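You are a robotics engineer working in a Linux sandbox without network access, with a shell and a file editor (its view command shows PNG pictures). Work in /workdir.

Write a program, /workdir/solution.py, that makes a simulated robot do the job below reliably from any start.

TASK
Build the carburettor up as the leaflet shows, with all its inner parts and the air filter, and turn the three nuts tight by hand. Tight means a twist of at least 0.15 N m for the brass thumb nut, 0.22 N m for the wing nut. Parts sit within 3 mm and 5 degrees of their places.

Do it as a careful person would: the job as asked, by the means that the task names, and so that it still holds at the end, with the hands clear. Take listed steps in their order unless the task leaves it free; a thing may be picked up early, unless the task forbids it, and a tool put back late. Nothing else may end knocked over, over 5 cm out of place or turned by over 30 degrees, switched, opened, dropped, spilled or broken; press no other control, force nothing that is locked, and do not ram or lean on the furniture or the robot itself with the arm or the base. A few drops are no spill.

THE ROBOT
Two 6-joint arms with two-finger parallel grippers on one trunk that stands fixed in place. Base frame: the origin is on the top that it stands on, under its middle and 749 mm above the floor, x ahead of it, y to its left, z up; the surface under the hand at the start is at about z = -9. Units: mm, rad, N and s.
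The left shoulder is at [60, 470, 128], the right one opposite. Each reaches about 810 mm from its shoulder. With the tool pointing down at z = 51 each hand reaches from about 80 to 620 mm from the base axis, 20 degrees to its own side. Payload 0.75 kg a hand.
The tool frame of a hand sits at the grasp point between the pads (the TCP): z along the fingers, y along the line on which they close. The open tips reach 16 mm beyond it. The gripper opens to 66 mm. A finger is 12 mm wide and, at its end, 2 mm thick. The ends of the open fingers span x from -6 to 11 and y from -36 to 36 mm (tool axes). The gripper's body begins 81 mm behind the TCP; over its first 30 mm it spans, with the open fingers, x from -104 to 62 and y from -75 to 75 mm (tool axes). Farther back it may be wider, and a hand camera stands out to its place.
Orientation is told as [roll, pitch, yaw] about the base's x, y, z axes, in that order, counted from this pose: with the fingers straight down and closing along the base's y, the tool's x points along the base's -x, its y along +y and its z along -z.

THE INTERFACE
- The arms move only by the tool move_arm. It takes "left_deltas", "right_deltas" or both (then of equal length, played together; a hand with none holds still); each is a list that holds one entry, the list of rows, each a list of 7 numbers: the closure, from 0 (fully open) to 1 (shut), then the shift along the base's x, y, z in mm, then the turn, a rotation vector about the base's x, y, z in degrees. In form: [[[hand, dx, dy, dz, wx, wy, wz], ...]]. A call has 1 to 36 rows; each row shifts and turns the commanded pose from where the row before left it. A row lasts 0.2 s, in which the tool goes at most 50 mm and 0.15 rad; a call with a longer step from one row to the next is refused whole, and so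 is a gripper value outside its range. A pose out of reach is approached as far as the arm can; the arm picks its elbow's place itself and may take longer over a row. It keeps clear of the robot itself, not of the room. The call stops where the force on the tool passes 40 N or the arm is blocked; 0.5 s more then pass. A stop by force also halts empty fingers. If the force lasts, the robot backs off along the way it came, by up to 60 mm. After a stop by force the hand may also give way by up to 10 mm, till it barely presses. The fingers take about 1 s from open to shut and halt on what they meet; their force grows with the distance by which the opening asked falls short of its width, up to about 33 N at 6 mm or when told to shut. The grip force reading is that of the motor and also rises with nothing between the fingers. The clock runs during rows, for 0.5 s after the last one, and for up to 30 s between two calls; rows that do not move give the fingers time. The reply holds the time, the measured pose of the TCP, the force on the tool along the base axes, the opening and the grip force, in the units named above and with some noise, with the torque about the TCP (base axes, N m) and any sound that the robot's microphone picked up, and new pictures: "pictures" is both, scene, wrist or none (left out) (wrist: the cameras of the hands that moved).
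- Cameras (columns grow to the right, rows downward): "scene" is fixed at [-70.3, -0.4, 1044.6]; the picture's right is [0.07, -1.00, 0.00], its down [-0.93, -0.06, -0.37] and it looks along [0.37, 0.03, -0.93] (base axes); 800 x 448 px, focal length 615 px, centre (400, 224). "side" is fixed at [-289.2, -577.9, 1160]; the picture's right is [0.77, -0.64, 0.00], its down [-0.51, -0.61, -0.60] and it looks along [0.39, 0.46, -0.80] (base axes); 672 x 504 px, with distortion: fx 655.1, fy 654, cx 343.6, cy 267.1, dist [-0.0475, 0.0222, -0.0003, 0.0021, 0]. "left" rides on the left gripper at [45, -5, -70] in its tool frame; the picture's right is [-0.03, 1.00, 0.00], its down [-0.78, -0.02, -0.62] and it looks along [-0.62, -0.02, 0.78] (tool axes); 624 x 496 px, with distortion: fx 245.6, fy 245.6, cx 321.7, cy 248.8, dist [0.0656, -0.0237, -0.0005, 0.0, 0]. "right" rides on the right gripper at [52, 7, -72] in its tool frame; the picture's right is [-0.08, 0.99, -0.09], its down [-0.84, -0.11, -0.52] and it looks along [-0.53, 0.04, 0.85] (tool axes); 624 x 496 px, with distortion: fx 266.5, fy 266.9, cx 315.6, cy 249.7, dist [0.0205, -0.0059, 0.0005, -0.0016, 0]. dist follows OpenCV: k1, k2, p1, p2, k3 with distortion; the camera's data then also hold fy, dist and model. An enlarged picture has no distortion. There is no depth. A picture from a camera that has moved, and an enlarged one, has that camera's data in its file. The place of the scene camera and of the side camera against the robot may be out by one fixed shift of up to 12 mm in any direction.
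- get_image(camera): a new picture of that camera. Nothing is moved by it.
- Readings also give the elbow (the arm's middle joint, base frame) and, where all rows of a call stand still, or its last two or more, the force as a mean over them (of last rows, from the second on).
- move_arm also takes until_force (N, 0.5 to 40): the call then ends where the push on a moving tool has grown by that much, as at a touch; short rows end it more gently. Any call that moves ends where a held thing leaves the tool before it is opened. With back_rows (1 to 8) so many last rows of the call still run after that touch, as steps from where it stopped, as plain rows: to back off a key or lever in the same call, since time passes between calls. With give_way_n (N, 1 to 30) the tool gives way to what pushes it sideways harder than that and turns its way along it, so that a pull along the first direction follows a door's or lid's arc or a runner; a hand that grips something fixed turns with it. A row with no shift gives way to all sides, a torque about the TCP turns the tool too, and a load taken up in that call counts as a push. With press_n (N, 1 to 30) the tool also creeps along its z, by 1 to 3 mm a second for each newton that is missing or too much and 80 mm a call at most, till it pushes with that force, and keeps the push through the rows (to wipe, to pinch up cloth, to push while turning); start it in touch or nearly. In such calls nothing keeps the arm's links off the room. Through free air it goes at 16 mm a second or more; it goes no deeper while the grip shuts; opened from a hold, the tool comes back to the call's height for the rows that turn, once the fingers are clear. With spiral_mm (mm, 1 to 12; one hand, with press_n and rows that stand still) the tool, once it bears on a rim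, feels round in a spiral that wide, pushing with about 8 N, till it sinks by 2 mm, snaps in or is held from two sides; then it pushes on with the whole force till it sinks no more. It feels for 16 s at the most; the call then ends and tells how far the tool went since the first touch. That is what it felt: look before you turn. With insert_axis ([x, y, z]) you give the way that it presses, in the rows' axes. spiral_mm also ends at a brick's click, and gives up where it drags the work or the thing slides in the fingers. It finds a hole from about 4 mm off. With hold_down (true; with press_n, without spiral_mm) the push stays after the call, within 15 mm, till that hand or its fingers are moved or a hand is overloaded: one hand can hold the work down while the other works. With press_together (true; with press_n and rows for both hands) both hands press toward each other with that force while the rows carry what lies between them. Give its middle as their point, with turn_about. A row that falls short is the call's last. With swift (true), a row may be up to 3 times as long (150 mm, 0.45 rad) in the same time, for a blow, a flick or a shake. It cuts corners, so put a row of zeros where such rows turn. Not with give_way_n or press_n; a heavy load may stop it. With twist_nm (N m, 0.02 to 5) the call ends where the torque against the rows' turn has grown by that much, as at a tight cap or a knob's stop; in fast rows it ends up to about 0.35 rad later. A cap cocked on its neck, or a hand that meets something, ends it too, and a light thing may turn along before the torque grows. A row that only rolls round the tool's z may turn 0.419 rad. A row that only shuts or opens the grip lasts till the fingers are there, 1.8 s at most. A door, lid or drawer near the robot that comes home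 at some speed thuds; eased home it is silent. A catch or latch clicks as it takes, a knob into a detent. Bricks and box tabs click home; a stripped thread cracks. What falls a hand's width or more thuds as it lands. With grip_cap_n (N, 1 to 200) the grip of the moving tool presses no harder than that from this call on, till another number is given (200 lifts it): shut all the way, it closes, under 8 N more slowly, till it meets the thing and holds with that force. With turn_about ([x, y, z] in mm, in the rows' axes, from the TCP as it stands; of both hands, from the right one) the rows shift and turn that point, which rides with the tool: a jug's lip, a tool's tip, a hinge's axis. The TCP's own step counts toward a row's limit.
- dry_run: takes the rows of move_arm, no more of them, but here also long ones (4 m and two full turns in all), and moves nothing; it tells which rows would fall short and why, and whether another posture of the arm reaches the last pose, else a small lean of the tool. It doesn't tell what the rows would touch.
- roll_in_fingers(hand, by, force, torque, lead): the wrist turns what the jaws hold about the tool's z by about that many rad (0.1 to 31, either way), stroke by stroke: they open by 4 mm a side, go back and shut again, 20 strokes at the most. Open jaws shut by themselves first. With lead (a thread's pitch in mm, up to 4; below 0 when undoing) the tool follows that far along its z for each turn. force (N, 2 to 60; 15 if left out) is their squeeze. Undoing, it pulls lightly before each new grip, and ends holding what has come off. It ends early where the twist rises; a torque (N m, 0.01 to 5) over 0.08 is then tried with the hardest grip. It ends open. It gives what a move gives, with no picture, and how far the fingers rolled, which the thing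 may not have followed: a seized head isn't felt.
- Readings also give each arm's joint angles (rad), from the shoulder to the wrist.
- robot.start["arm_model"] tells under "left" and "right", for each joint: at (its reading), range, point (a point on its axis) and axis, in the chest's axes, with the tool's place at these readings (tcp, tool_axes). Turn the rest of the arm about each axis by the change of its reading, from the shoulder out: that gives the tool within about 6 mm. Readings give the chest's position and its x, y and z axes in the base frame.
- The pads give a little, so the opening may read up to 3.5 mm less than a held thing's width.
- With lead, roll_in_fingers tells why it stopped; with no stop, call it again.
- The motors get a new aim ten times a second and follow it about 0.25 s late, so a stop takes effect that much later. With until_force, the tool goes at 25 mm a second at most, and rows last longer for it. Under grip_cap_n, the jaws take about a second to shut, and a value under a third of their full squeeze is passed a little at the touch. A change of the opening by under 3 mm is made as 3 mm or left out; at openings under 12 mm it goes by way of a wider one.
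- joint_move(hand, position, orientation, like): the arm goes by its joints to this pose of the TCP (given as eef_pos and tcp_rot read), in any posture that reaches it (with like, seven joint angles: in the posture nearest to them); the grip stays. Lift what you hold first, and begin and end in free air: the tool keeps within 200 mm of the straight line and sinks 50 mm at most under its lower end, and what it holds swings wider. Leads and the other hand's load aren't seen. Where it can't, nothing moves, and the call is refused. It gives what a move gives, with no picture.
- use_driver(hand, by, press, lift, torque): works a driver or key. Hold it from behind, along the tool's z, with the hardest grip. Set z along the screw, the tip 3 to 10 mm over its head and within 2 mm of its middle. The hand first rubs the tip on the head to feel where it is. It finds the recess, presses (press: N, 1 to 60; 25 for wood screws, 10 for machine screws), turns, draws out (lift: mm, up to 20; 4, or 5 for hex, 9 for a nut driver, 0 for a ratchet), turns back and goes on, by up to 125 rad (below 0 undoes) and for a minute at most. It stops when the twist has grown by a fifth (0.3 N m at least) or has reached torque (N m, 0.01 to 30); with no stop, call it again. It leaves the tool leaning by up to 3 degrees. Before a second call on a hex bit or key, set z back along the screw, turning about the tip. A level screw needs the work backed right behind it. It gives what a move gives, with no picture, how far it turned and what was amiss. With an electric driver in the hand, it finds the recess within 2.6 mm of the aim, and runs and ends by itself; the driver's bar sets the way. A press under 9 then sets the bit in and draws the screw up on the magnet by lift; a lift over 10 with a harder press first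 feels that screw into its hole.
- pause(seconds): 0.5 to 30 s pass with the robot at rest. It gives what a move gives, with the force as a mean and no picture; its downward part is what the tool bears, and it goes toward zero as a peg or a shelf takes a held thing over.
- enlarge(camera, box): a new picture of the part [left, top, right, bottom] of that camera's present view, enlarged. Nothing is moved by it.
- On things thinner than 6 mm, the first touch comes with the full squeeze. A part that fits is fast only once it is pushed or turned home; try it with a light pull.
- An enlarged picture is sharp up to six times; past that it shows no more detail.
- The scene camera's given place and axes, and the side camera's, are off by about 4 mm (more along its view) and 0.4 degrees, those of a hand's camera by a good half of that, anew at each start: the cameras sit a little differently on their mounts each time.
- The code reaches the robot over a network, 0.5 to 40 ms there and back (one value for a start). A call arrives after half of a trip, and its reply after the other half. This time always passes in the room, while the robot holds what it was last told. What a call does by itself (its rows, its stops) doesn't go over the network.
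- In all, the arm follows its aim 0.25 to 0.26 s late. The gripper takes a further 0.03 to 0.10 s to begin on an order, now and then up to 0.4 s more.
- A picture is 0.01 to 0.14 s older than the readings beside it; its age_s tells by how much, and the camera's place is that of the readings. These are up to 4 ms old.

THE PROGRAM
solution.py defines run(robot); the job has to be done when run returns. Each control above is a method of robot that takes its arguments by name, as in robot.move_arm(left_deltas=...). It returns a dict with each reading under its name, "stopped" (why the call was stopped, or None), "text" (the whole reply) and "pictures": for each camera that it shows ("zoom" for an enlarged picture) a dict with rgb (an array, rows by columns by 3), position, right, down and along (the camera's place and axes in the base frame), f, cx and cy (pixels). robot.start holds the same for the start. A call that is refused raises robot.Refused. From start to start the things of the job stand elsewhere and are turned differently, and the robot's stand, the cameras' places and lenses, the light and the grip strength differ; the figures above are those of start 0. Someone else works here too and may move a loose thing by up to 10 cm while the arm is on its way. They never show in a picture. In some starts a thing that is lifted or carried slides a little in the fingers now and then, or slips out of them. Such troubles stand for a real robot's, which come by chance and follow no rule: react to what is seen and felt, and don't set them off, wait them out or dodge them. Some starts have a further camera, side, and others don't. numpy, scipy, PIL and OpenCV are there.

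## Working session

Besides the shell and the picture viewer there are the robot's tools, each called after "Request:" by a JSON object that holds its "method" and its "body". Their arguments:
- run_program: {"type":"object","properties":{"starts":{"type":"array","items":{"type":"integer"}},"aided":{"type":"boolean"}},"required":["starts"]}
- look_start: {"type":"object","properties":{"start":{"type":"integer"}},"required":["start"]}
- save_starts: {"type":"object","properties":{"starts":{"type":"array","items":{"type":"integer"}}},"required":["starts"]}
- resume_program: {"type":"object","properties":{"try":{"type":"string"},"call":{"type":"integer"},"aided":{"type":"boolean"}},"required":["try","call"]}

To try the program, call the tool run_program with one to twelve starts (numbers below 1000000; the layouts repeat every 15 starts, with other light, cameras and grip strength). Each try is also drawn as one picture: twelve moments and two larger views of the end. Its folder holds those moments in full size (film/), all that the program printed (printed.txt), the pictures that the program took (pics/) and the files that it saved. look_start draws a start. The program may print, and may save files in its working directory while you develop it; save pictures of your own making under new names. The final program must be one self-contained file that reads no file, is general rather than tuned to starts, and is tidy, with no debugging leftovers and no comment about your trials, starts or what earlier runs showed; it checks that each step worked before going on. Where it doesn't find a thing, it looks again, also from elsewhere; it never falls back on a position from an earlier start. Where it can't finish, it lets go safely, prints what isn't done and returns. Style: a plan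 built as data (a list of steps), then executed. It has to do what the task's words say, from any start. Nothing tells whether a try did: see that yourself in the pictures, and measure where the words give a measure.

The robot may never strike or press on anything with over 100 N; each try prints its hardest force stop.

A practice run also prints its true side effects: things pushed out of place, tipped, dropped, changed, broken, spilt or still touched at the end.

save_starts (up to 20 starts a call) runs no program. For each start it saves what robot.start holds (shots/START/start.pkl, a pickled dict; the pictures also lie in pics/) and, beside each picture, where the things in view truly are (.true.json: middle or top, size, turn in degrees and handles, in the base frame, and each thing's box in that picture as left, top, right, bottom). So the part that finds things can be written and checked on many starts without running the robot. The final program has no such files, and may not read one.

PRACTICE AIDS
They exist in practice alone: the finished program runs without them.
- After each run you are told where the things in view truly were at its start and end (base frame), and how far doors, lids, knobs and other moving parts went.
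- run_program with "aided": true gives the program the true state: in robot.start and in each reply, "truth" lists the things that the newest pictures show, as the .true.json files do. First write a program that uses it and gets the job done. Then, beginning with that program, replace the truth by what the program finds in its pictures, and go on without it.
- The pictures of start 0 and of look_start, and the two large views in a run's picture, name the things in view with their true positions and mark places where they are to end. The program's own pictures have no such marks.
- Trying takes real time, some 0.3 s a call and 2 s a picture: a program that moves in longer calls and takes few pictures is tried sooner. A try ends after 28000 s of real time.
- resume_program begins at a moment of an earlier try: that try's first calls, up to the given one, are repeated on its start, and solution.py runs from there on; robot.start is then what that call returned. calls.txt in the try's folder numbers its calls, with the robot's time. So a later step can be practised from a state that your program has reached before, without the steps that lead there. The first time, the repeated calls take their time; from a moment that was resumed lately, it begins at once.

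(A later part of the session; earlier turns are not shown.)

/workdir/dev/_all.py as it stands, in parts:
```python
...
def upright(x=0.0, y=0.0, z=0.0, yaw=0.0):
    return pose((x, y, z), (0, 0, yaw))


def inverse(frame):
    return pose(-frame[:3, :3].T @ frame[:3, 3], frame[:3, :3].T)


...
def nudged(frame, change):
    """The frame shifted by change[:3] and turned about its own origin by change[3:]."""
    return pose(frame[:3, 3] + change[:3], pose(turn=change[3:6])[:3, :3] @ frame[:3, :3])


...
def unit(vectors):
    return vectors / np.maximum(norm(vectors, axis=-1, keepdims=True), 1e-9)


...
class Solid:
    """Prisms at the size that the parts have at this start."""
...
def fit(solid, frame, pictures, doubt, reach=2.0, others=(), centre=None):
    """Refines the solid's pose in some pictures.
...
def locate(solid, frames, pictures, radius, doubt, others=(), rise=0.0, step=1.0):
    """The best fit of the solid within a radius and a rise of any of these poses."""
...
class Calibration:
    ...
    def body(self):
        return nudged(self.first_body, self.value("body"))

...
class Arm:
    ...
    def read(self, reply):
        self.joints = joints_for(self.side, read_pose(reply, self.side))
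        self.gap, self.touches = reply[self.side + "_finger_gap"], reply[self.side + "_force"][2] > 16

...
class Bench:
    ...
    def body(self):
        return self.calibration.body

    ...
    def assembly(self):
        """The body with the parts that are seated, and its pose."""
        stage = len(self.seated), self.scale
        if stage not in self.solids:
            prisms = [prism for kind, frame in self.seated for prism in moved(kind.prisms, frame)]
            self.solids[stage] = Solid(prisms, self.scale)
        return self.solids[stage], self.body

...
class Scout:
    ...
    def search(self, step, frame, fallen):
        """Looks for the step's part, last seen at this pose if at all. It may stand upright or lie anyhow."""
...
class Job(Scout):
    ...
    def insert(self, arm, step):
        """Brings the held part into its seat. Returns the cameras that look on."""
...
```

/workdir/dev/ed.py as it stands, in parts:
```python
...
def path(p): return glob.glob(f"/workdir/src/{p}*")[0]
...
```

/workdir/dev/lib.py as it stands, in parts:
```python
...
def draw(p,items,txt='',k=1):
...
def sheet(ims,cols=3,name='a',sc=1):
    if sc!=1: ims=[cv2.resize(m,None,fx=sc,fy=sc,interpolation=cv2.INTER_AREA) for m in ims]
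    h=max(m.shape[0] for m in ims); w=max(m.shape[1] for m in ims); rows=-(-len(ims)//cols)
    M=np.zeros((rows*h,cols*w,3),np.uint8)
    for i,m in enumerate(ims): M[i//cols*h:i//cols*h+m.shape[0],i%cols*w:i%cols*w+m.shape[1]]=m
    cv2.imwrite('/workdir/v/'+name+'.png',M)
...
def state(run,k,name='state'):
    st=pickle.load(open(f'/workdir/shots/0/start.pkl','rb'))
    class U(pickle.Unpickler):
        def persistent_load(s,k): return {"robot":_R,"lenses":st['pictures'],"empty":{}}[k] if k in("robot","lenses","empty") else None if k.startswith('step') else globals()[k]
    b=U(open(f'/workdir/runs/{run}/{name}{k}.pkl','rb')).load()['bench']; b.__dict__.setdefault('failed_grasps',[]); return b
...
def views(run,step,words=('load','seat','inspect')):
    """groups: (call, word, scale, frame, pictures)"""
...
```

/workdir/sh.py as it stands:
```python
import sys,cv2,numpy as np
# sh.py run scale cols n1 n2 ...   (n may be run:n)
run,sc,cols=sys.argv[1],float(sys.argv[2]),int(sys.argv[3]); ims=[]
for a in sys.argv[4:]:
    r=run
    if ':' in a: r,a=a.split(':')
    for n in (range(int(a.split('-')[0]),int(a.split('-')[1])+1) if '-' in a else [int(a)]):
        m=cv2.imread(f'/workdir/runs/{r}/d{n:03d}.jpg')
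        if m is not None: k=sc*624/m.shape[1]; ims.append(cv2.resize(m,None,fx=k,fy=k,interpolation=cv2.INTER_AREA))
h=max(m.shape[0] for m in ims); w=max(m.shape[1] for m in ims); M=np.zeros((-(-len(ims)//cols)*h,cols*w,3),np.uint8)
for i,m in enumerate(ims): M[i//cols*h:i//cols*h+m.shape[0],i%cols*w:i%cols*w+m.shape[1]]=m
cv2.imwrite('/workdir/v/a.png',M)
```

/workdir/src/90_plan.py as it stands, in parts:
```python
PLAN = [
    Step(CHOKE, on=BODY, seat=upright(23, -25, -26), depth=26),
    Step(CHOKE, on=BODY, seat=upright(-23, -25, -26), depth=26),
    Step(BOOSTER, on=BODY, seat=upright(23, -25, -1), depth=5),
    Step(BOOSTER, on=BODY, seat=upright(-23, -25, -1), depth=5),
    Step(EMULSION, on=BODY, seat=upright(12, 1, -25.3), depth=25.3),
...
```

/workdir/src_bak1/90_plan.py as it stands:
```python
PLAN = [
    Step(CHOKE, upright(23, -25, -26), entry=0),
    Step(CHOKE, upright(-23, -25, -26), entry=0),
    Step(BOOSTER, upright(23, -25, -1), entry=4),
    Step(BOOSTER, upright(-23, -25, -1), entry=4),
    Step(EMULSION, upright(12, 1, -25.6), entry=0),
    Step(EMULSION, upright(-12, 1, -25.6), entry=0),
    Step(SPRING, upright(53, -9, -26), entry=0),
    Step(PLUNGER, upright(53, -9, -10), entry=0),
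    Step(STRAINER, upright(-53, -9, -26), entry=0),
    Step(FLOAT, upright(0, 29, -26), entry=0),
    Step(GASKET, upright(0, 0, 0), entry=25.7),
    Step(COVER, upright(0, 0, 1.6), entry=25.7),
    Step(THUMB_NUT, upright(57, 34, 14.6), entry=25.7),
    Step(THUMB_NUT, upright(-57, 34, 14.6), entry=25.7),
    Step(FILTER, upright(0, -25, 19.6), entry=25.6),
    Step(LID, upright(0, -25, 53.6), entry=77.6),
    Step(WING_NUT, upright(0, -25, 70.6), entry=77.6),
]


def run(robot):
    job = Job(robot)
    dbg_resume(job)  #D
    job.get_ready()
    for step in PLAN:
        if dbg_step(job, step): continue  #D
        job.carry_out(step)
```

```bash
cd /workdir; W=170 ./lg 029_start135 1 13 13 | head -50; echo; W=170 ./lg 029_start148 1 7 9 | grep -v "line up" | head -60
```

```text
651|STEP 13 thumb nut t=1008 cpu=153
651|  plan thumb nut inf
651|  plan thumb nut 0.27 right [ 0.52 0.42 0.15 -0.01 1. 0.53] tilt 0.53
653|  pic 336 inspect thumb nut 0.49 [-9.28 -6.67 -1.71 -0.43 -0.79 -0.1 ]
656|  pic 337 inspect thumb nut 0.62 [-0.16 0.82 -2.13 0.81 2.64 1.26]
662|  shut 18.70 of 19.24
663|  put down at [144.48 -44.92 17.71] lean 0.00 hand 0.31
670|  plan thumb nut 0.01 left [-1.41 0.7 -0.35 0. 1.23 -0.52] tilt 0.00
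673|  pic 338 inspect thumb nut 0.58 [-0.53 -2.4 -2.32 1.7 0.29 -0.06]
677|  pic 339 inspect thumb nut 0.63 [-0.02 -0.26 -0.78 -0.16 0.02 0.18]
681|  shut 18.70 of 19.24
688|  line up [ 0.03 -1.48 -12.39 -2.13 5.24 0. ] support 0.54 aside [0. 0.]
692|  line up [-0.29 0.61 0.42 0.46 -1.44 0. ] support 0.61 aside [0. 0.]
697|  line up [ 1.02 -1.27 0.14 -0.91 -1.67 0. ] support 0.56 aside [0. 0.]
703|  line up [ 0.75 -0.92 -0.21 -1.06 -0.27 0. ] support 0.51 aside [0. 0.]
706|  line up [ 0.13 -0.34 0.66 -0.47 0.44 0. ] support 0.53 aside [0. 0.]
709|  on the stud -7.16 0.40
710|    TEXT stopped in row 13 (left hand): the torque grew by the amount asked; the commanded pose is now the measured one ['stopped in row 13 (left hand): the torque gr
710|  stroke [-50.82 23.25 24.77] -0.25 18.70 0.001
711|    twist 0.089 -0.20 [-0.11 0.2 -0.01] 18.70
712|    twist 0.089 -0.14 [-0.31 0.59 0.09] 18.80
713|    twist 0.097 -0.08 [-0.62 1.09 0.17] 18.80
714|    twist 0.181 -0.04 [-1.14 1.48 -0.05] 18.70
715|    twist 0.181 0.03 [-1.45 2.18 -0.06] 18.70
718|  pulled False 0.56 0.46
722|  line up [ 13.23 -2.63 -3.66 -23.96 -11. 0. ] support 0.49 aside [0. 0.]
726|  line up [-0.54 0.3 0.57 0.36 0.58 0. ] support 0.45 aside [0. 0.]
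731|  surprise left 55.52
732|  line up [-0.57 -0.06 -0.12 0.4 0.31 0. ] support 0.47 aside [0. 0.]
738|  line up [-0.84 0.58 0.06 0.05 -0.71 0. ] support 0.47 aside [0. 0.]
742|  surprise left 53.95
743|  line up [-0.69 0.43 -0.06 0.3 1.68 0. ] support 0.45 aside [0. 0.]
749|  line up [-0.14 -0.39 -0.19 1. 1.5 0. ] support 0.42 aside [0. 0.]
752|  on the stud -8.22 0.53
753|  stroke [-55.26 36.8 20.7 ] 2.70 17.40 -0.016
757|MISHAP the thumb nut is not in the fingers as it was
758|  put down at [ 94.61 180.27 19.73] lean 0.00 hand 40.29
765|  plan thumb nut 0.00 left [-1.43 0.05 0.71 0. 0.81 -0.02] tilt 0.00
767|  pic 400 inspect thumb nut 0.15 [2.7 8.19 0.29 0.56 0.48 0.08]
767|MISHAP the thumb nut is not where it was
785|  TRACE 1 cpu=304
785|  fallen thumb nut 2666 [0.57 0.4 0.35 0.36 0.37 0.13 0.3 0.34 0.16 0.35 0.36 0.19 0.3 0.26 0.31 0.32 0. ]
785|  pic 403 trace 0.57 [ 83.29 185.72 -1.13] lean 89
785|  plan thumb nut inf
785|  plan thumb nut 9.72 left [-1.94 0.24 0.68 0.68 1.06 0.74] tilt 36.99
787|  pic 404 inspect thumb nut 0.65 [-2.81 -1.09 3.71 0.02 -2.06 0.33]
790|  pic 405 inspect thumb nut 0.60 [-0.11 0.04 0.18 -0. -1.79 -0.55]
794|  shut 17.30 of 19.24
795|  put down at [145.33 135.03 22.2 ] lean 20.05 hand 31.98
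821|  TRACE 2 cpu=401

331|STEP 7 pump plunger t=572 cpu=93
331|  plan pump plunger 2.05 right [ 1.4 0.72 -0.38 -0.48 0.99 1.13] tilt 28.16
334|  pic 177 inspect pump plunger 0.88 [ 0.19 1.33 -1.81 1.34 0.94 -0.04]
338|  pic 178 inspect pump plunger 0.91 [-0.1 -0.21 -0.48 -0.03 -0.08 0.02]
343|  shut 10.20 of 11.66
361|  down to 1.73 left [-0.94 -1.65 -6.41 -0.8 0.05 0.12]
363|  height 8.49 enough 3.00 0.79
376|  height after press -2.50 0.45 [ 0.51 3.02 -2.5 -7.33 0.11 0. ]
382|  pic 201 seat 0.30 [ 1.1 -0.48 2.02 -1.95 1.38 0. ]
382|MISHAP the pump plunger is not seen in its seat
401|  TRACE 1 cpu=104
401|  fallen pump plunger 72831 [0.7 0.39 0.52 0.25 0.46 0.29 0.13 0.27 0.42 0.55 0.36 0.38 0.39 0.34 0.34 0.29 0.7 ]
401|  pic 208 trace 0.70 [ 274.79 -107.28 70.17] lean 15
401|  plan pump plunger 2.71 right [ 1.03 0.38 -0.05 0.03 1.36 -0.77] tilt 6.80
403|  pic 209 inspect pump plunger 0.79 [ 0.25 -0.1 0.2 0.18 -0.17 1.46]
407|  pic 210 inspect pump plunger 0.87 [ 0.03 0.24 -0.06 -0.09 -0.02 0.34]
413|  shut 10.20 of 11.69
430|  down to 1.74 left [-0.14 -0.61 -5.77 -0.17 0.01 -0.14]
432|  height 7.82 enough 3.00 0.77
444|  height after press 0.19 0.91 [ 0.16 -0.17 0.19 0.28 0.58 0. ]
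450|  pic 233 seat 0.77 [ 0.33 -0.09 0.31 -0.73 0.41 0. ]
450|STEP 8 fuel strainer t=759 cpu=223
450|  plan fuel strainer 1.12 left [-0.6 -0.16 0.85 0.05 0.71 -0.11] tilt 10.21
452|  pic 235 inspect fuel strainer 0.72 [ 2.08 -1.66 -1.89 -1.46 -1.15 -3.01]
455|  pic 236 inspect fuel strainer 0.70 [ 0.52 0.03 -1.23 0.15 0.05 0.63]
461|  shut 14.50 of 15.29
484|  down to 16.93 left [ 0.68 0.13 -1.87 0.05 0.01 0.03]
485|  down to 0.00 left [-0.38 -0.49 -1.71 0.11 -0.27 -0.07]
487|  height 1.37 enough 3.00 0.76
493|  pic 255 seat 0.84 [-0.13 2.55 -0.25 3.23 -0.49 0. ]
493|STEP 9 float t=831 cpu=230
493|  plan float 10.51 left [-0.71 0.74 -0.43 -0.35 1.24 1.55] tilt 19.00
495|  pic 257 inspect float 0.87 [-2.04 1.34 -2.52 -0.88 0.72 -0.67]
498|  pic 258 inspect float 0.03 [ 1.5 2.72 -0.18 -0.03 -0.05 -3.11]
498|MISHAP the float is not where it was
500|  pic 259 search [(0.43)] [[325. 52. -2.] [448. 168. -2.]]
502|  pic 260 confirm float 0.53 [330.89 64.35 -4.17]
502|  plan float 10.51 left [-0.82 0.64 -0.23 -0.36 1.27 -1.16] tilt 20.14
504|  pic 261 inspect float 0.55 [-0.8 0.68 0.37 0.18 1.75 2.66]
507|  pic 262 inspect float 0.52 [-0.4 -0.42 0.16 -0.74 1.03 0.4 ]
513|  shut 29.00 of 26.66
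538|MISHAP the float is not in the fingers as it was
539|  put down at [118.11 11.28 26.2 ] lean 0.00 hand 25.84
554|  plan float 11.42 left [-1.43 0.34 0.28 -0.11 0.61 0.27] tilt 20.00
556|  pic 279 inspect float 0.53 [-3.75 2.12 7.83 -2.76 0.4 -0.2 ]
559|  pic 280 inspect float 0.47 [-0.02 0.37 -1.17 -1.24 0.06 0.06]
563|  shut 24.40 of 26.66
564|    TEXT stopped in row 3 (left hand): the held thing left the tool; the commanded pose is now the measured one ['stopped in row 3 (left hand): the held thing left th
564|MISHAP the left arm did not get there (stopped in row 3 (left hand): the held thing left the tool; the commanded pose is now the measured one)
565|  lost at [110.38 1.09 17.39] 0.00
571|RESULT 8 left
571|END t=960 cpu=242
```

```bash
cd /workdir && W=120 ./lg 029_start135 2 13 13 | grep -E "pic" | head -24; python sh.py 029_start135 0.6 3 339 342 343 346 347 358 359 362 363
```

```text
653|  pic 336 inspect thumb nut 0.49 [-9.28 -6.67 -1.71 -0.43 -0.79 -0.1 ]
656|  pic 337 inspect thumb nut 0.62 [-0.16 0.82 -2.13 0.81 2.64 1.26]
673|  pic 338 inspect thumb nut 0.58 [-0.53 -2.4 -2.32 1.7 0.29 -0.06]
677|  pic 339 inspect thumb nut 0.63 [-0.02 -0.26 -0.78 -0.16 0.02 0.18]
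687|  pic 340 left body 0.57 [-0.01 0.03 -1.26 -0.42 0.62 -0.84]
688|  pic 341 right body 0.62 [ 0.26 1.31 0.4 -0.01 -0.13 -0.05]
688|  pic 342 load 0.54 [ 0.32 1.82 3.02 2.56 -5.27 0.1 ]
688|  pic 343 load 0.54 [ 0.32 1.82 3.02 2.56 -5.27 0.1 ]
691|  pic 344 left body 0.54 [-0.06 0.07 -1.14 0.44 0.55 -0.52]
692|  pic 345 right body 0.64 [ 0.44 1.02 -0.52 -0.15 -0.14 -0.07]
692|  pic 346 load 0.61 [ 0.2 -0.31 -0.01 -0.29 1.24 -0.02]
692|  pic 347 load 0.61 [ 0.2 -0.31 -0.01 -0.29 1.24 -0.02]
696|  pic 348 left body 0.53 [-0.06 0.54 -2.67 0.7 1.51 -0.36]
697|  pic 349 right body 0.62 [ 0.42 0.96 -0.51 -0.14 -0.11 -0.08]
697|  pic 350 load 0.56 [-1.39 1.25 0.08 1.09 1.19 0.14]
697|  pic 351 load 0.56 [-1.39 1.25 0.08 1.09 1.19 0.14]
702|  pic 352 left body 0.51 [-0.06 0.63 -2.9 0.71 1.63 -0.43]
703|  pic 353 right body 0.64 [ 0.39 0.97 -0.45 -0.12 -0.07 -0.08]
703|  pic 354 load 0.51 [ 0.08 0.2 0.14 0.64 -0.6 -0.12]
703|  pic 355 load 0.51 [ 0.08 0.2 0.14 0.64 -0.6 -0.12]
705|  pic 356 left body 0.51 [-0.04 0.54 -2.55 0.72 1.61 -0.37]
706|  pic 357 right body 0.63 [ 0.33 0.76 -0.39 -0.11 -0.09 -0.08]
706|  pic 358 load 0.53 [ 0.32 -0.13 -0.21 -0.25 -0.65 -0.07]
706|  pic 359 load 0.53 [ 0.32 -0.13 -0.21 -0.25 -0.65 -0.07]
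```

View /workdir/v/a.png

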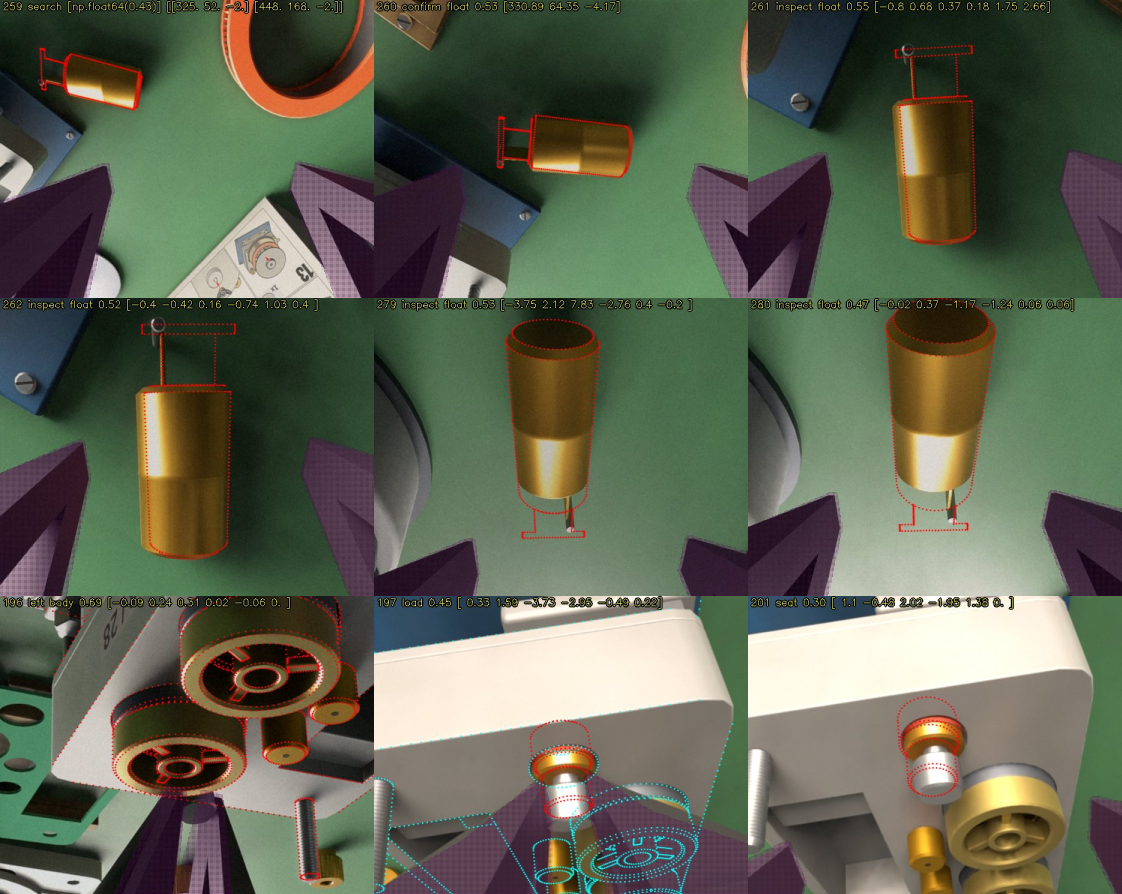

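```bash
cd /workdir && W=170 ./lg 029_start135 1 13 13 | tail -12; python sh.py 029_start148 0.6 3 259-262 279-280 196-197 201
```

```text
821|  TRACE 2 cpu=401
821|  fallen thumb nut 6412 [0.65 0.47 0.43 0.63 0.68 0.29 0.28 0.26 0.47 0.31 0.26 0.28 0.32 0.32 0.21 0.3 0. ]
821|  pic 408 trace 0.68 [150.92 137.41 -0.74] lean 1
821|  plan thumb nut 1.43 left [-1.3 0.19 0.52 -0.01 0.84 -1.45] tilt 0.88
823|  pic 409 inspect thumb nut 0.54 [-2.43 0.29 1.75 0.62 3.67 -2.11]
826|  pic 410 inspect thumb nut 0.58 [ 0.43 0.23 0.25 0.02 -1.39 0.1 ]
830|  shut 18.50 of 19.24
832|    TEXT stopped in row 7 (left hand): the held thing left the tool; the commanded pose is now the measured one ['heard: thud', 'stopped in row 7 (left hand): the hel
832|MISHAP the left arm did not get there (stopped in row 7 (left hand): the held thing left the tool; the commanded pose is now the measured one)
833|  lost at [206.98 117.46 110.76] 0.00
839|RESULT 4 left
839|END t=1436 cpu=419
```

View /workdir/v/a.png

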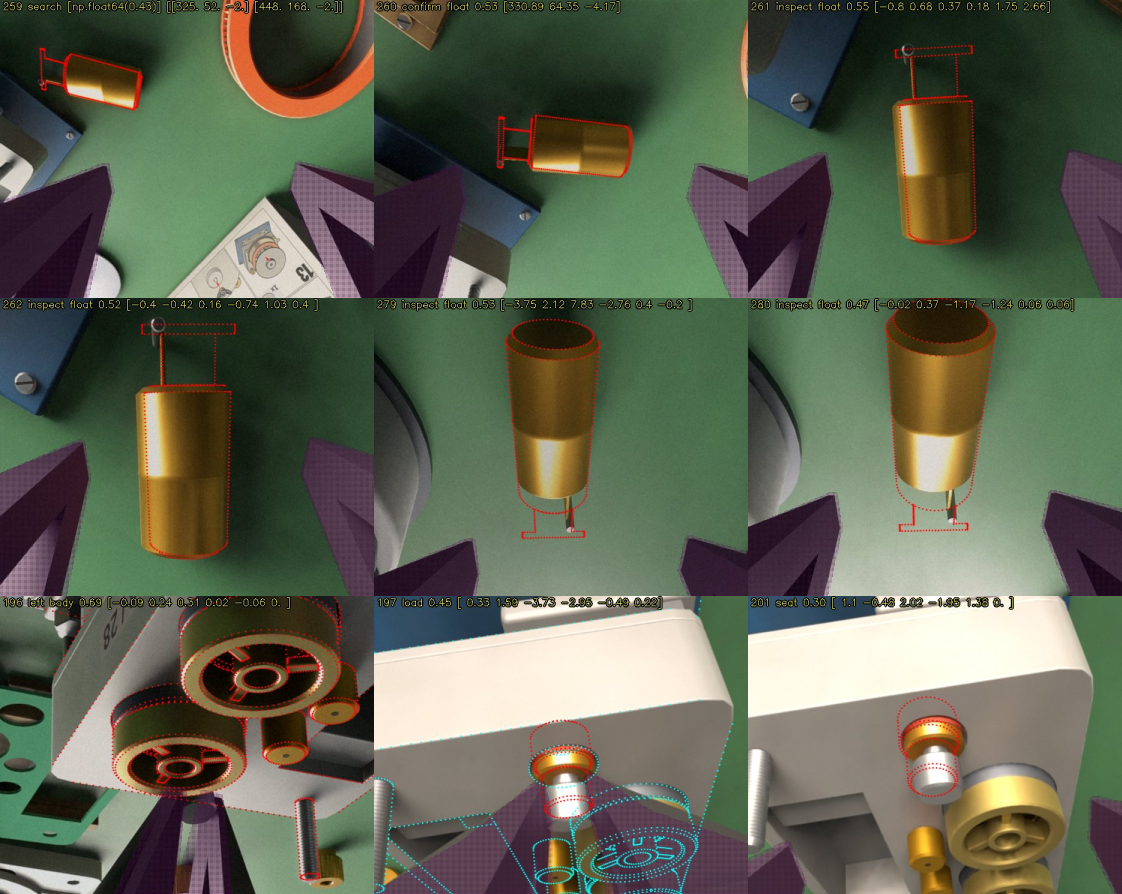

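```bash
cd /workdir && W=150 ./lg 029_start139 1 10 10 | grep -v -E "fallen|TRACE" | head -50; echo; W=150 ./lg 029_start146 1 4 5 | grep -v -E "fallen|TRACE|TEXT" | head -60
```

```text
526|STEP 10 gasket t=779 cpu=111
526|  plan gasket 11.74 left [-1.42 0.65 -0.27 0. 0.99 0.37] tilt 11.55
529|  pic 283 inspect gasket 0.89 [ 5.41 -3.53 -2.51 -0.02 -3.27 0.83]
532|  pic 284 inspect gasket 0.88 [-0.43 -0.24 -0.15 -0.19 -0.15 -0.03]
536|  shut 19.50 of 20.22
542|  line up [ -1.25 -1.1 -12.97 0.18 -0.34 0.7 ] support 0.83 aside [0. 0.]
548|  line up [-0.27 -0.28 0.79 -0.26 0.27 -0.05] support 0.83 aside [0. 0.]
555|  line up [-1.87 -0.02 -0.38 -0.2 0.33 -0.06] support 0.83 aside [0. 0.]
562|  line up [-1.36 -1.34 -0.15 0.06 0.26 -0.05] support 0.84 aside [0. 0.]
569|  line up [-1.04 -0.99 0.37 0.12 0.36 -0.15] support 0.84 aside [0. 0.]
575|  line up [-0.67 -0.26 1.22 0.29 0.31 -0.1 ] support 0.84 aside [0. 0.]
576|  down to 18.00 left [-0.07 0.6 -1.18 -0.05 -0.03 0.28]
578|  height 19.59 enough 21.00 0.85
584|  pic 315 seat 0.81 [-0.09 -0.12 3.09 1.44 -2.1 -0.45]
584|MISHAP the gasket is not seen in its seat
603|  pic 322 trace 0.86 [278.84 68.17 72.35] lean 3
603|  plan gasket 18.00 left [-1.11 0.61 -0.42 0.05 1.39 -1.04] tilt 2.61
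605|  pic 323 inspect gasket 0.84 [-1.01 0.35 -0.37 -0.23 0.46 -0.01]
608|  pic 324 inspect gasket 0.83 [-0.27 -0.23 0.03 0.13 0.06 0.03]
613|  shut 29.10 of 29.73
619|  line up [ -1.02 0.76 -14.31 0.06 -0.31 -0.19] support 0.81 aside [0. 0.]
624|  line up [ 0.54 -0.13 1.12 -0.1 0.24 -0.11] support 0.83 aside [0. 0.]
631|  line up [-0.63 -1.61 0.73 -0.34 0.3 -0.44] support 0.73 aside [0. 0.]
638|  line up [ 1.33 0.41 -1.45 0.29 -0.34 0.42] support 0.83 aside [0. 0.]
645|  line up [ 0.74 -0.98 -1.56 0.11 -0.28 0.44] support 0.84 aside [0. 0.]
652|  line up [ 0.25 -1.05 1.86 0.22 -0.2 0.2 ] support 0.83 aside [0. 0.]
657|  line up [ 0.03 -0.44 0.37 0.17 -0.01 0.03] support 0.85 aside [0. 0.]
658|  down to 16.72 left [ 0.36 0.18 -0.51 0.07 -0.01 -0.03]
659|  down to 3.00 left [ 0.08 0.16 -1.63 -0.06 -0.03 0.06]
660|  surprise left 25.95
661|  height 5.13 enough 6.00 0.79
666|  surprise left 39.84
667|  pic 359 seat 0.80 [-0.12 -0.28 2.95 1.23 -1.89 -0.34]
667|MISHAP the gasket is not seen in its seat
679|  surprise left 32.02
685|  pic 366 trace 0.85 [280.31 67.65 72.21] lean 3
685|  plan gasket 18.38 left [-1.1 0.61 -0.42 0.05 1.39 -1.04] tilt 2.62
687|  pic 367 inspect gasket 0.85 [-0.48 0.46 0.54 -0.39 0.54 0.03]
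691|  pic 368 inspect gasket 0.86 [-0.07 -0.22 -0.18 0.08 0.14 -0.06]
699|  shut 29.10 of 29.76
704|  line up [ -1.49 1.02 -12.51 0.16 -0.17 0.4 ] support 0.80 aside [0. 0.]
711|  line up [-1.7 -0.64 -0.21 0.1 0.08 0.37] support 0.82 aside [0. 0.]
718|  line up [ 1.39 0.76 -0.63 -0.11 0.12 0.11] support 0.84 aside [0. 0.]
721|  line up [ 0.61 0.3 -0.92 0.13 -0.03 -0.07] support 0.83 aside [0. 0.]
728|  line up [ 0.3 1.49 -0.84 0.44 0.03 -0.04] support 0.82 aside [0. 0.]
735|  line up [ 0.34 1.18 -0.86 0.39 0.05 0.02] support 0.83 aside [0. 0.]
742|  line up [ 0.83 1.32 -1.29 0.47 -0.21 -0.15] support 0.82 aside [0. 0.]
745|  line up [ 0.39 0.87 -1.1 0.12 -0. 0.07] support 0.81 aside [0. 0.]
746|  down to 16.75 left [-0.65 -0.19 -2.27 0.12 0.04 0.08]
747|  down to 3.00 left [-1.09 -0.73 -2.53 0.11 0. 0.05]

186|STEP 4 emulsion tube t=282 cpu=66
186|  plan emulsion tube 1.43 left [-0.97 0.18 0.46 -0.16 1.19 -0.47] tilt 16.86
188|  pic 103 inspect emulsion tube 0.84 [-0.7 -0.35 -1.49 0.65 2.28 -0.39]
191|  pic 104 inspect emulsion tube 0.88 [-0.06 -0.33 -0.3 -0.34 0.17 -0.4 ]
196|  shut 10.40 of 11.66
201|  line up [ -1.34 -0.64 -14.59 0.43 -1.65 0. ] support 0.81 aside [0. 0.]
208|  line up [ 0.12 0.42 0.02 -0.13 0.09 0. ] support 0.79 aside [0. 0.]
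211|  line up [ 0.11 0. -0.54 0.2 0.06 0. ] support 0.80 aside [0. 0.]
212|  down to 16.62 left [ 1.56 2.62 -6.56 0.85 -0.35 -0.19]
214|  height 23.68 enough 3.00 0.81
215|  pressed [281.23 -14.54 95.98]
217|  height after press 16.81 0.77 [ 0.13 0.23 16.81 4.65 -3.53 0. ]
220|  line up [-0.61 -1.39 1.27 -5.12 4. 0. ] support 0.83 aside [-0.29 -0.41]
224|  line up [ 0.55 -0.34 1.03 -0.05 -0.15 0. ] support 0.79 aside [-0.29 -0.41]
229|  line up [-0.06 -0.02 0.52 -0.38 -0.02 0. ] support 0.81 aside [-0.29 -0.41]
230|  down to 16.59 left [ 1.27 2.25 -7.29 0.6 -0.11 -0.01]
232|  height 24.22 enough 4.50 0.84
233|  pressed [281.54 -13.85 95.75]
235|  height after press 17.86 0.82 [-0.05 0.08 17.86 5.01 -3.84 0. ]
238|  line up [-0.37 -2.01 0.48 -5.48 4.44 0. ] support 0.82 aside [-0.58 -0.81]
245|  line up [ 0.49 0.25 0.07 0.22 -0.04 0. ] support 0.78 aside [-0.58 -0.81]
250|  line up [ 0.46 -0.2 0.7 -0.16 -0.48 0. ] support 0.76 aside [-0.58 -0.81]
251|  down to 16.62 left [ 1.86 2.82 -8.68 1.06 -0.21 0.05]
253|  height 25.46 enough 19.62 0.77
254|  pressed [283.71 -10.8 99.57]
257|  height after press 24.41 0.68 [ 1.49 5.03 24.41 -0.96 0.97 0. ]
260|  line up [-3.29 -6.37 -3.96 0.22 -0.36 0. ] support 0.65 aside [-0.58 -0.81]
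266|  line up [ 0.01 -0.08 0.68 0.05 0.33 0. ] support 0.62 aside [-0.58 -0.81]
267|  down to 16.62 left [ 0.34 2.7 -9.5 1.2 -0.32 -0.4 ]
269|  height 25.93 enough 19.62 0.73
270|  pressed [283.96 -15.1 94.78]
273|  height after press 23.37 0.51 [ 1.51 -3.46 23.37 -4.93 1.27 0. ]
274|MISHAP the emulsion tube does not go in
275|  put down at [144.01 37.47 29.37] lean 0.00 hand 29.18
283|  plan emulsion tube 0.49 right [ 1.41 0.69 -0.41 0. 1.29 -0.01] tilt 0.00
286|  pic 181 inspect emulsion tube 0.33 [-3.72 -6.69 -0.41 0.85 -0.15 -0.01]
286|MISHAP the emulsion tube is not where it was
305|  pic 184 trace 0.60 [143.88 42.41 -3.78] lean 85
305|  plan emulsion tube 6.68 left [-1.46 0.8 -0.44 0.15 1.62 0.17] tilt 24.98
307|  pic 185 inspect emulsion tube 0.71 [ 1.17 -0.06 0.45 1.6 -0.16 -0.01]
310|  pic 186 inspect emulsion tube 0.78 [-0.03 -0.12 0.95 -0.51 0.05 0.1 ]
316|  shut 10.40 of 11.68
322|  line up [ -2.44 -0.26 -13.19 0.57 1.01 0. ] support 0.74 aside [0. 0.]
326|  line up [ 0.5 -0.1 0.81 0.14 -0.59 0. ] support 0.72 aside [0. 0.]
333|  line up [-0.02 0.51 -0.05 -1.71 1.3 0. ] support 0.71 aside [0. 0.]
340|  line up [ 0.13 -0.13 2.42 0.41 -0.64 0. ] support 0.73 aside [0. 0.]
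341|  down to 16.64 left [-0.01 0.22 -1.91 -0.01 0.15 -0.09]
342|  down to 0.00 left [-0.35 0.09 -1.49 0.05 0.11 0.1 ]
344|  height 0.85 enough 3.00 0.64
350|  pic 209 seat 0.79 [ 0.3 0. 0.13 -0.15 0.14 0. ]
350|STEP 5 emulsion tube t=595 cpu=142
350|  plan emulsion tube 0.70 left [-1.05 -0.11 0.79 0.04 0.84 -0.66] tilt 3.14
352|  pic 211 inspect emulsion tube 0.80 [-1.76 0.04 -1. 1.44 2.59 1.19]
355|  pic 212 inspect emulsion tube 0.84 [ 0.29 -0.09 -0.21 0.17 0.69 0.16]
359|  shut 10.40 of 11.69
364|  line up [ -0.58 2.3 -15.91 0.99 0.31 0. ] support 0.68 aside [0. 0.]
372|  line up [-0.1 0.49 0.08 0.23 -1.46 0. ] support 0.75 aside [0. 0.]
375|  line up [ 0.2 0.06 0.28 0.12 -0.69 0. ] support 0.76 aside [0. 0.]
376|  down to 16.64 left [-0.08 0.27 -0.04 0.11 -0.02 0.01]
377|  down to 0.00 left [ 0.11 -0.33 -1.28 0.08 0.21 0. ]
```

```bash
cd /workdir && cat > dev/stats.py <<'E'
import glob,re,sys,collections
import numpy as np
np.set_printoptions(linewidth=200,precision=2)
D=collections.defaultdict(list)
for f in sorted(glob.glob('/workdir/runs/*/log.txt')):
    run=f.split('/')[-2]
    if int(run[:3])<int(sys.argv[1]): continue
    T=open(f).read()
    if 'DROP ' in T: continue
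    for w,k,s in re.findall(r'pic \d+ (inspect|confirm) ([a-z ]+) (\S+)',T): D[w,k].append(float(s))
    for blk in re.split(r'\|STEP ',T)[1:]:
        name=re.match(r'\d+ (.*?) t=',blk)[1]
        D['load',name]+=map(float,re.findall(r'pic \d+ load (\S+)',blk)[::2])
        D['body',name]+=map(float,re.findall(r' body (\S+)',blk))
for k in sorted(D):
    v=np.sort(D[k])
    if len(v): print(*k,len(v),v[v>.4] if k[0]=='confirm' else np.percentile(v,[0,3,10,50,90]))
E
python dev/stats.py 28
```

```text
body booster venturi 348 [0.62 0.65 0.68 0.73 0.79]
body choke tube 384 [0.63 0.67 0.7  0.78 0.87]
body emulsion tube 388 [0.56 0.59 0.62 0.68 0.72]
body filter element 132 [0.46 0.5  0.54 0.64 0.74]
body filter lid 132 [0.   0.   0.38 0.68 0.76]
body float 164 [0.56 0.61 0.63 0.67 0.7 ]
body fuel strainer 146 [0.62 0.63 0.65 0.69 0.76]
body gasket 220 [0.42 0.56 0.62 0.67 0.73]
body pump plunger 217 [0.61 0.62 0.65 0.69 0.76]
body pump spring 185 [0.57 0.63 0.64 0.7  0.78]
body thumb nut 688 [0.5  0.55 0.58 0.65 0.74]
body top cover 186 [0.   0.41 0.53 0.62 0.7 ]
confirm booster venturi 2 [0.7  0.76]
confirm choke tube 3 [0.51 0.69 0.71]
confirm filter element 1 [0.77]
confirm float 1 [0.53]
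confirm pump spring 28 []
confirm thumb nut 1 [0.71]
confirm top cover 1 [0.7]
inspect booster venturi 65 [0.02 0.68 0.7  0.74 0.79]
inspect choke tube 71 [0.06 0.57 0.6  0.7  0.77]
inspect emulsion tube 67 [0.33 0.71 0.76 0.83 0.87]
inspect filter element 25 [0.04 0.38 0.54 0.71 0.78]
inspect filter lid 22 [0.59 0.64 0.7  0.86 0.91]
inspect float 30 [0.03 0.41 0.53 0.86 0.9 ]
inspect fuel strainer 26 [0.63 0.64 0.69 0.74 0.82]
inspect gasket 28 [0.83 0.84 0.85 0.89 0.93]
inspect pump plunger 28 [0.58 0.74 0.8  0.87 0.92]
inspect pump spring 34 [0.55 0.57 0.65 0.82 0.96]
inspect thumb nut 81 [0.15 0.53 0.56 0.61 0.69]
inspect top cover 26 [0.06 0.57 0.75 0.78 0.81]
load booster venturi 142 [0.58 0.59 0.61 0.65 0.69]
load choke tube 160 [0.45 0.51 0.57 0.67 0.72]
load emulsion tube 162 [0.51 0.62 0.66 0.76 0.83]
load filter element 55 [0.46 0.63 0.64 0.68 0.74]
load filter lid 51 [0.52 0.55 0.6  0.71 0.8 ]
load float 70 [0.33 0.37 0.67 0.77 0.82]
load fuel strainer 60 [0.54 0.55 0.56 0.66 0.79]
load gasket 93 [0.41 0.67 0.77 0.82 0.85]
load pump plunger 88 [0.45 0.65 0.71 0.75 0.81]
load pump spring 69 [0.47 0.53 0.58 0.66 0.8 ]
load thumb nut 163 [0.27 0.45 0.48 0.61 0.68]
load top cover 79 [0.37 0.47 0.53 0.62 0.71]
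```

```bash
cd /workdir && python sh.py 029_start135 0.9 2 340 352 029_start139:315 029_start139:316
```

```text
(no output)
```

View /workdir/v/a.png

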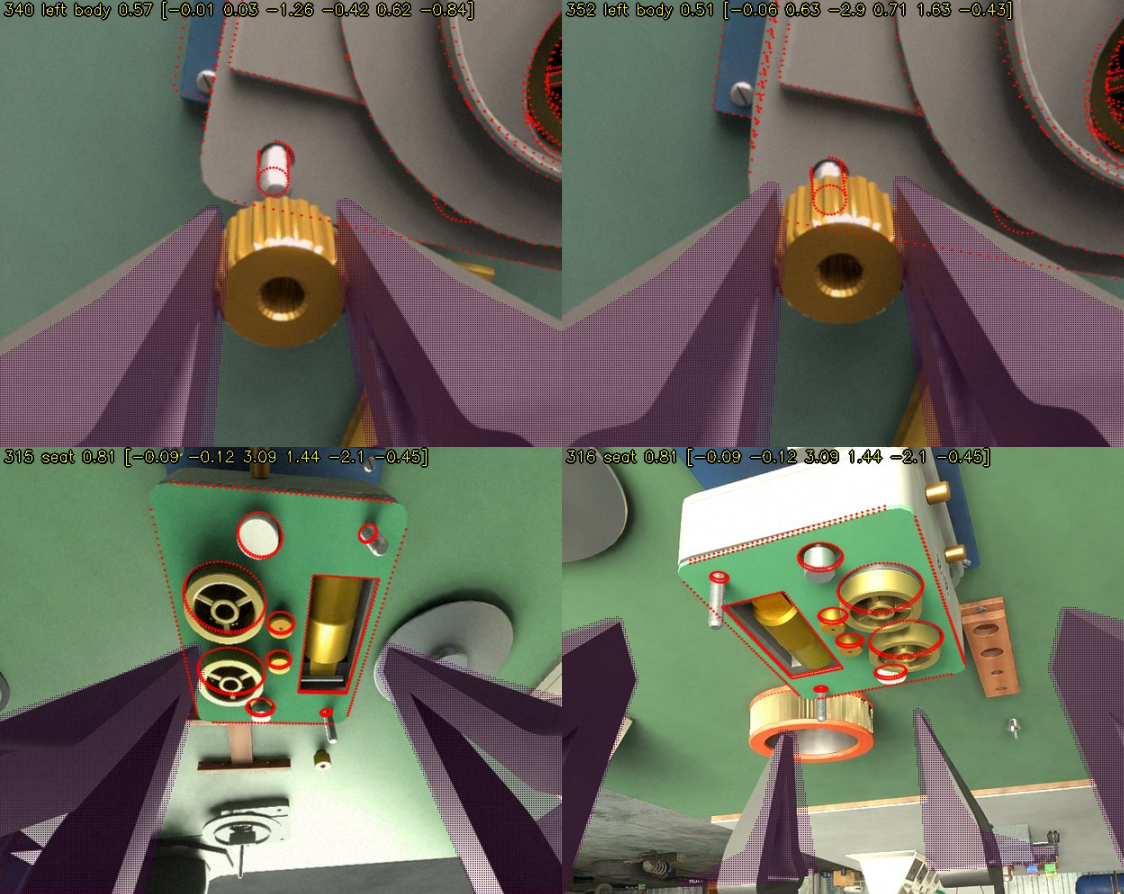

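```bash
cd /workdir && cat > dev/bodyfit.py <<'E'
import sys; sys.path.insert(0,'/workdir/dev')
from lib import *
def groups(run,k):
    """yield (load view, [(picture with prior frame, prior body)])"""
    L=open(f'/workdir/runs/{run}/log.txt').read()
    B={p.n:(p,fr) for c,w,sc,fr,P in views(run,k,('left','right')) for p in P}
    for c,w,sc,fr,P in views(run,k,('load',)):
        if len(P)!=2 or not re.search(rf'\|{c}\|  line up',L): continue
        n=P[0].n; out=[]
        if n-2 not in B or n-1 not in B: continue
        for m in n-2,n-1:
            p,f=B[m]; d=np.array(re.search(rf'pic {m} \w+ body \S+ \[(.*?)\]',L)[1].split(),float)/[1,1,1,57,57,57]
            out.append((p,nudged(f,-d)))
        yield sc,fr,out
def strategy(rot,shift=1.5,retry=None):
    def f(S,body,p,others):
        F=locate(S,[body],[p],3,[shift]*3+[rot]*3,others)
        if retry is not None and F.support<.55:
            d=[6.5]*3+[6.5/200]*3; G=locate(S,[body@upright(yaw=y) for y in(-.04,0,.04)],[p],13,d,others,step=1.08)
            for r in 8,5,3:
                a=fit(S,G.frame,[p],d,r,others); G=a if a.support>G.support-.02 else G
            if G.support>F.support+retry: F=G
        return F
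    return f
if __name__=='__main__':
    ST={'now':strategy(.0075,retry=0),'noretry':strategy(.0075),'.003':strategy(.003),'.0015':strategy(.0015),'.0007':strategy(.0007),'.0015/.5':strategy(.0015,.5)}
    for k in map(int,sys.argv[1:]):
        R={s:[] for s in ST}
        for f in sorted(glob.glob(f'runs/02[89]*/state{k}.pkl')):
            run=f.split('/')[1]; b=state(run,k); A=b.assembly[0]
            for sc,fr,out in list(groups(run,k))[1:3]:
                S=Solid(PLAN[k].kind.prisms,sc); prior=[p.frame for p,_ in out]; body=out[1][1]
                for s,fn in ST.items():
                    for (p,bd),pf in zip(out,prior):
                        p.frame=pf; F=fn(A,bd,p,[(S,fr)]); p.frame=body@inverse(F.frame)@pf
                    P=[p for p,_ in out]; o=[(A,body)]
                    J=locate(S,[fr],P,2,[2]*3+[.03,.03,.1],o,rise=2,step=.7)
                    H=fit(S,J.frame,P[:1],[1,1,.3,.002,.002,.002],1,o); W=locate(S,[J.frame],P[1:],2.1,[1,1,.3,.002,.002,.002],o,step=.7)
                    ax=unit(np.cross(P[0].eye-fr[:3,3],P[1].eye-fr[:3,3]))
                    R[s].append((J.support,abs((H.frame-W.frame)[:3,3]@ax)))
        print(PLAN[k].kind.name,len(R['now']))
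        for s,v in R.items(): v=np.array(v); print(f'  {s:9s} support {v[:,0].mean():.3f} disagreement',np.percentile(v[:,1],[50,75,90,100]),flush=True)
E
(python dev/bodyfit.py 12 0 > /tmp/t1.log 2>&1 &); python dev/bodyfit.py 13 4 > /tmp/t2.log 2>&1; sleep 20; cat /tmp/t1.log /tmp/t2.log
```

```text
thumb nut 23
  now       support 0.627 disagreement [0.26 0.44 0.56 0.61]
  noretry   support 0.618 disagreement [0.26 0.48 0.58 1.04]
  .003      support 0.637 disagreement [0.24 0.38 0.54 0.67]
  .0015     support 0.646 disagreement [0.21 0.27 0.38 0.61]
  .0007     support 0.656 disagreement [0.21 0.26 0.42 0.52]
  .0015/.5  support 0.647 disagreement [0.17 0.27 0.36 0.44]
choke tube 25
  now       support 0.702 disagreement [0.09 0.17 0.21 0.86]
  noretry   support 0.702 disagreement [0.09 0.17 0.21 0.86]
  .003      support 0.703 disagreement [0.08 0.14 0.21 0.86]
  .0015     support 0.704 disagreement [0.08 0.16 0.2  0.52]
  .0007     support 0.704 disagreement [0.06 0.13 0.2  0.49]
  .0015/.5  support 0.704 disagreement [0.07 0.12 0.21 0.51]
thumb nut 24
  now       support 0.566 disagreement [0.32 0.6  1.14 1.42]
  noretry   support 0.570 disagreement [0.32 0.47 1.05 1.22]
  .003      support 0.592 disagreement [0.18 0.25 0.88 1.2 ]
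  .0015     support 0.590 disagreement [0.2  0.26 0.99 1.1 ]
  .0007     support 0.588 disagreement [0.23 0.44 0.85 1.09]
  .0015/.5  support 0.593 disagreement [0.17 0.29 0.83 1.04]
emulsion tube 29
  now       support 0.783 disagreement [0.08 0.11 0.15 0.34]
  noretry   support 0.783 disagreement [0.08 0.11 0.15 0.34]
  .003      support 0.785 disagreement [0.07 0.11 0.15 0.34]
  .0015     support 0.784 disagreement [0.07 0.1  0.14 0.34]
  .0007     support 0.786 disagreement [0.08 0.1  0.15 0.33]
  .0015/.5  support 0.783 disagreement [0.06 0.11 0.14 0.34]
```

```bash
cd /workdir && cat > /tmp/b2.py <<'E'
import sys; sys.path.insert(0,'/workdir/dev')
from bodyfit import *
ims=[]
for k in 12,13:
  for f in sorted(glob.glob(f'runs/02[89]*/state{k}.pkl')):
    run=f.split('/')[1]; b=state(run,k); A=b.assembly[0]; txt=''
    for sc,fr,out in list(groups(run,k))[1:3]:
        S=Solid(PLAN[k].kind.prisms,sc); body=out[1][1]; ss=[]
        for p,bd in out:
            F=strategy(.0075,retry=.06)(A,bd,p,[(S,fr)]); G=fit(A,F.frame,[p],[1]*3+[.002]*3,1.3,[(S,fr)],bd); p.frame=body@inverse(G.frame)@p.frame; ss+=[F.support,G.support]
        P=[p for p,_ in out]; o=[(A,body)]
        J=locate(S,[fr],P,2,[2]*3+[.03,.03,.1],o,rise=2,step=.7)
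        H=fit(S,J.frame,P[:1],[1,1,.3,.002,.002,.002],1,o); W=locate(S,[J.frame],P[1:],2.1,[1,1,.3,.002,.002,.002],o,step=.7)
        ax=unit(np.cross(P[0].eye-fr[:3,3],P[1].eye-fr[:3,3])); d=abs((H.frame-W.frame)[:3,3]@ax)
        txt+=f' {np.array(ss)} {J.support:.2f} d={d:.2f}'
        if d>.6 and len(ims)<6: ims+=[draw(p,[(S,J.frame),(A,body)],run) for p in P]
    print(k,run[4:],txt)
sheet(ims,2,sc=.9)
E
python /tmp/b2.py
```

```text
12 start125  [0.71 0.69 0.63 0.63] 0.63 d=0.09 [0.68 0.68 0.62 0.62] 0.66 d=0.05
12 start128  [0.67 0.65 0.58 0.58] 0.57 d=0.63 [0.67 0.67 0.59 0.59] 0.70 d=0.01
12 start129  [0.53 0.49 0.63 0.63] 0.62 d=0.33 [0.54 0.48 0.64 0.63] 0.64 d=0.24
12 start130  [0.66 0.65 0.63 0.61] 0.71 d=0.13 [0.67 0.66 0.65 0.64] 0.60 d=0.06
12 start134  [0.84 0.82 0.62 0.62] 0.59 d=0.29 [0.82 0.81 0.62 0.62] 0.56 d=0.28
12 start135  [0.69 0.66 0.64 0.64] 0.57 d=0.41 [0.67 0.66 0.63 0.63] 0.61 d=0.27
12 start137  [0.58 0.59 0.59 0.59] 0.71 d=0.10 [0.64 0.58 0.6  0.6 ] 0.58 d=0.67
12 start138  [0.76 0.76 0.64 0.64] 0.69 d=0.22 [0.75 0.75 0.63 0.63] 0.67 d=0.19
12 start139  [0.76 0.74 0.58 0.57] 0.68 d=0.15
12 start141  [0.77 0.75 0.63 0.63] 0.66 d=0.30 [0.76 0.74 0.63 0.64] 0.71 d=0.20
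12 start146  [0.59 0.56 0.49 0.48] 0.68 d=0.05 [0.6  0.54 0.48 0.47] 0.65 d=0.00
12 start147  [0.66 0.64 0.65 0.65] 0.49 d=0.00 [0.67 0.67 0.63 0.63] 0.63 d=0.39
13 start125  [0.6  0.6  0.65 0.65] 0.59 d=0.28 [0.66 0.66 0.65 0.65] 0.59 d=0.28
13 start128  [0.71 0.68 0.64 0.63] 0.55 d=0.20 [0.66 0.64 0.65 0.64] 0.54 d=0.30
13 start129  [0.61 0.53 0.61 0.6 ] 0.52 d=0.91 [0.54 0.54 0.62 0.62] 0.51 d=0.32
13 start130  [0.62 0.63 0.65 0.64] 0.58 d=0.12 [0.63 0.63 0.64 0.63] 0.54 d=0.08
13 start134  [0.62 0.59 0.64 0.64] 0.62 d=0.05 [0.64 0.61 0.63 0.63] 0.63 d=0.29
13 start135  [0.54 0.46 0.64 0.65] 0.62 d=0.08 [0.53 0.48 0.62 0.62] 0.63 d=0.06
13 start137  [0.58 0.54 0.65 0.65] 0.62 d=0.18 [0.61 0.54 0.66 0.66] 0.62 d=0.15
13 start138  [0.72 0.67 0.63 0.63] 0.64 d=0.03 [0.71 0.67 0.62 0.62] 0.63 d=0.26
13 start139  [0.64 0.64 0.63 0.62] 0.62 d=0.13 [0.64 0.64 0.62 0.63] 0.65 d=0.07
13 start141  [0.64 0.65 0.63 0.63] 0.47 d=0.28 [0.71 0.69 0.65 0.64] 0.50 d=0.29
13 start146  [0.71 0.61 0.58 0.57] 0.64 d=0.15 [0.69 0.6  0.59 0.57] 0.68 d=0.09
13 start147  [0.61 0.62 0.68 0.68] 0.66 d=0.15 [0.64 0.64 0.67 0.67] 0.66 d=0.19
```

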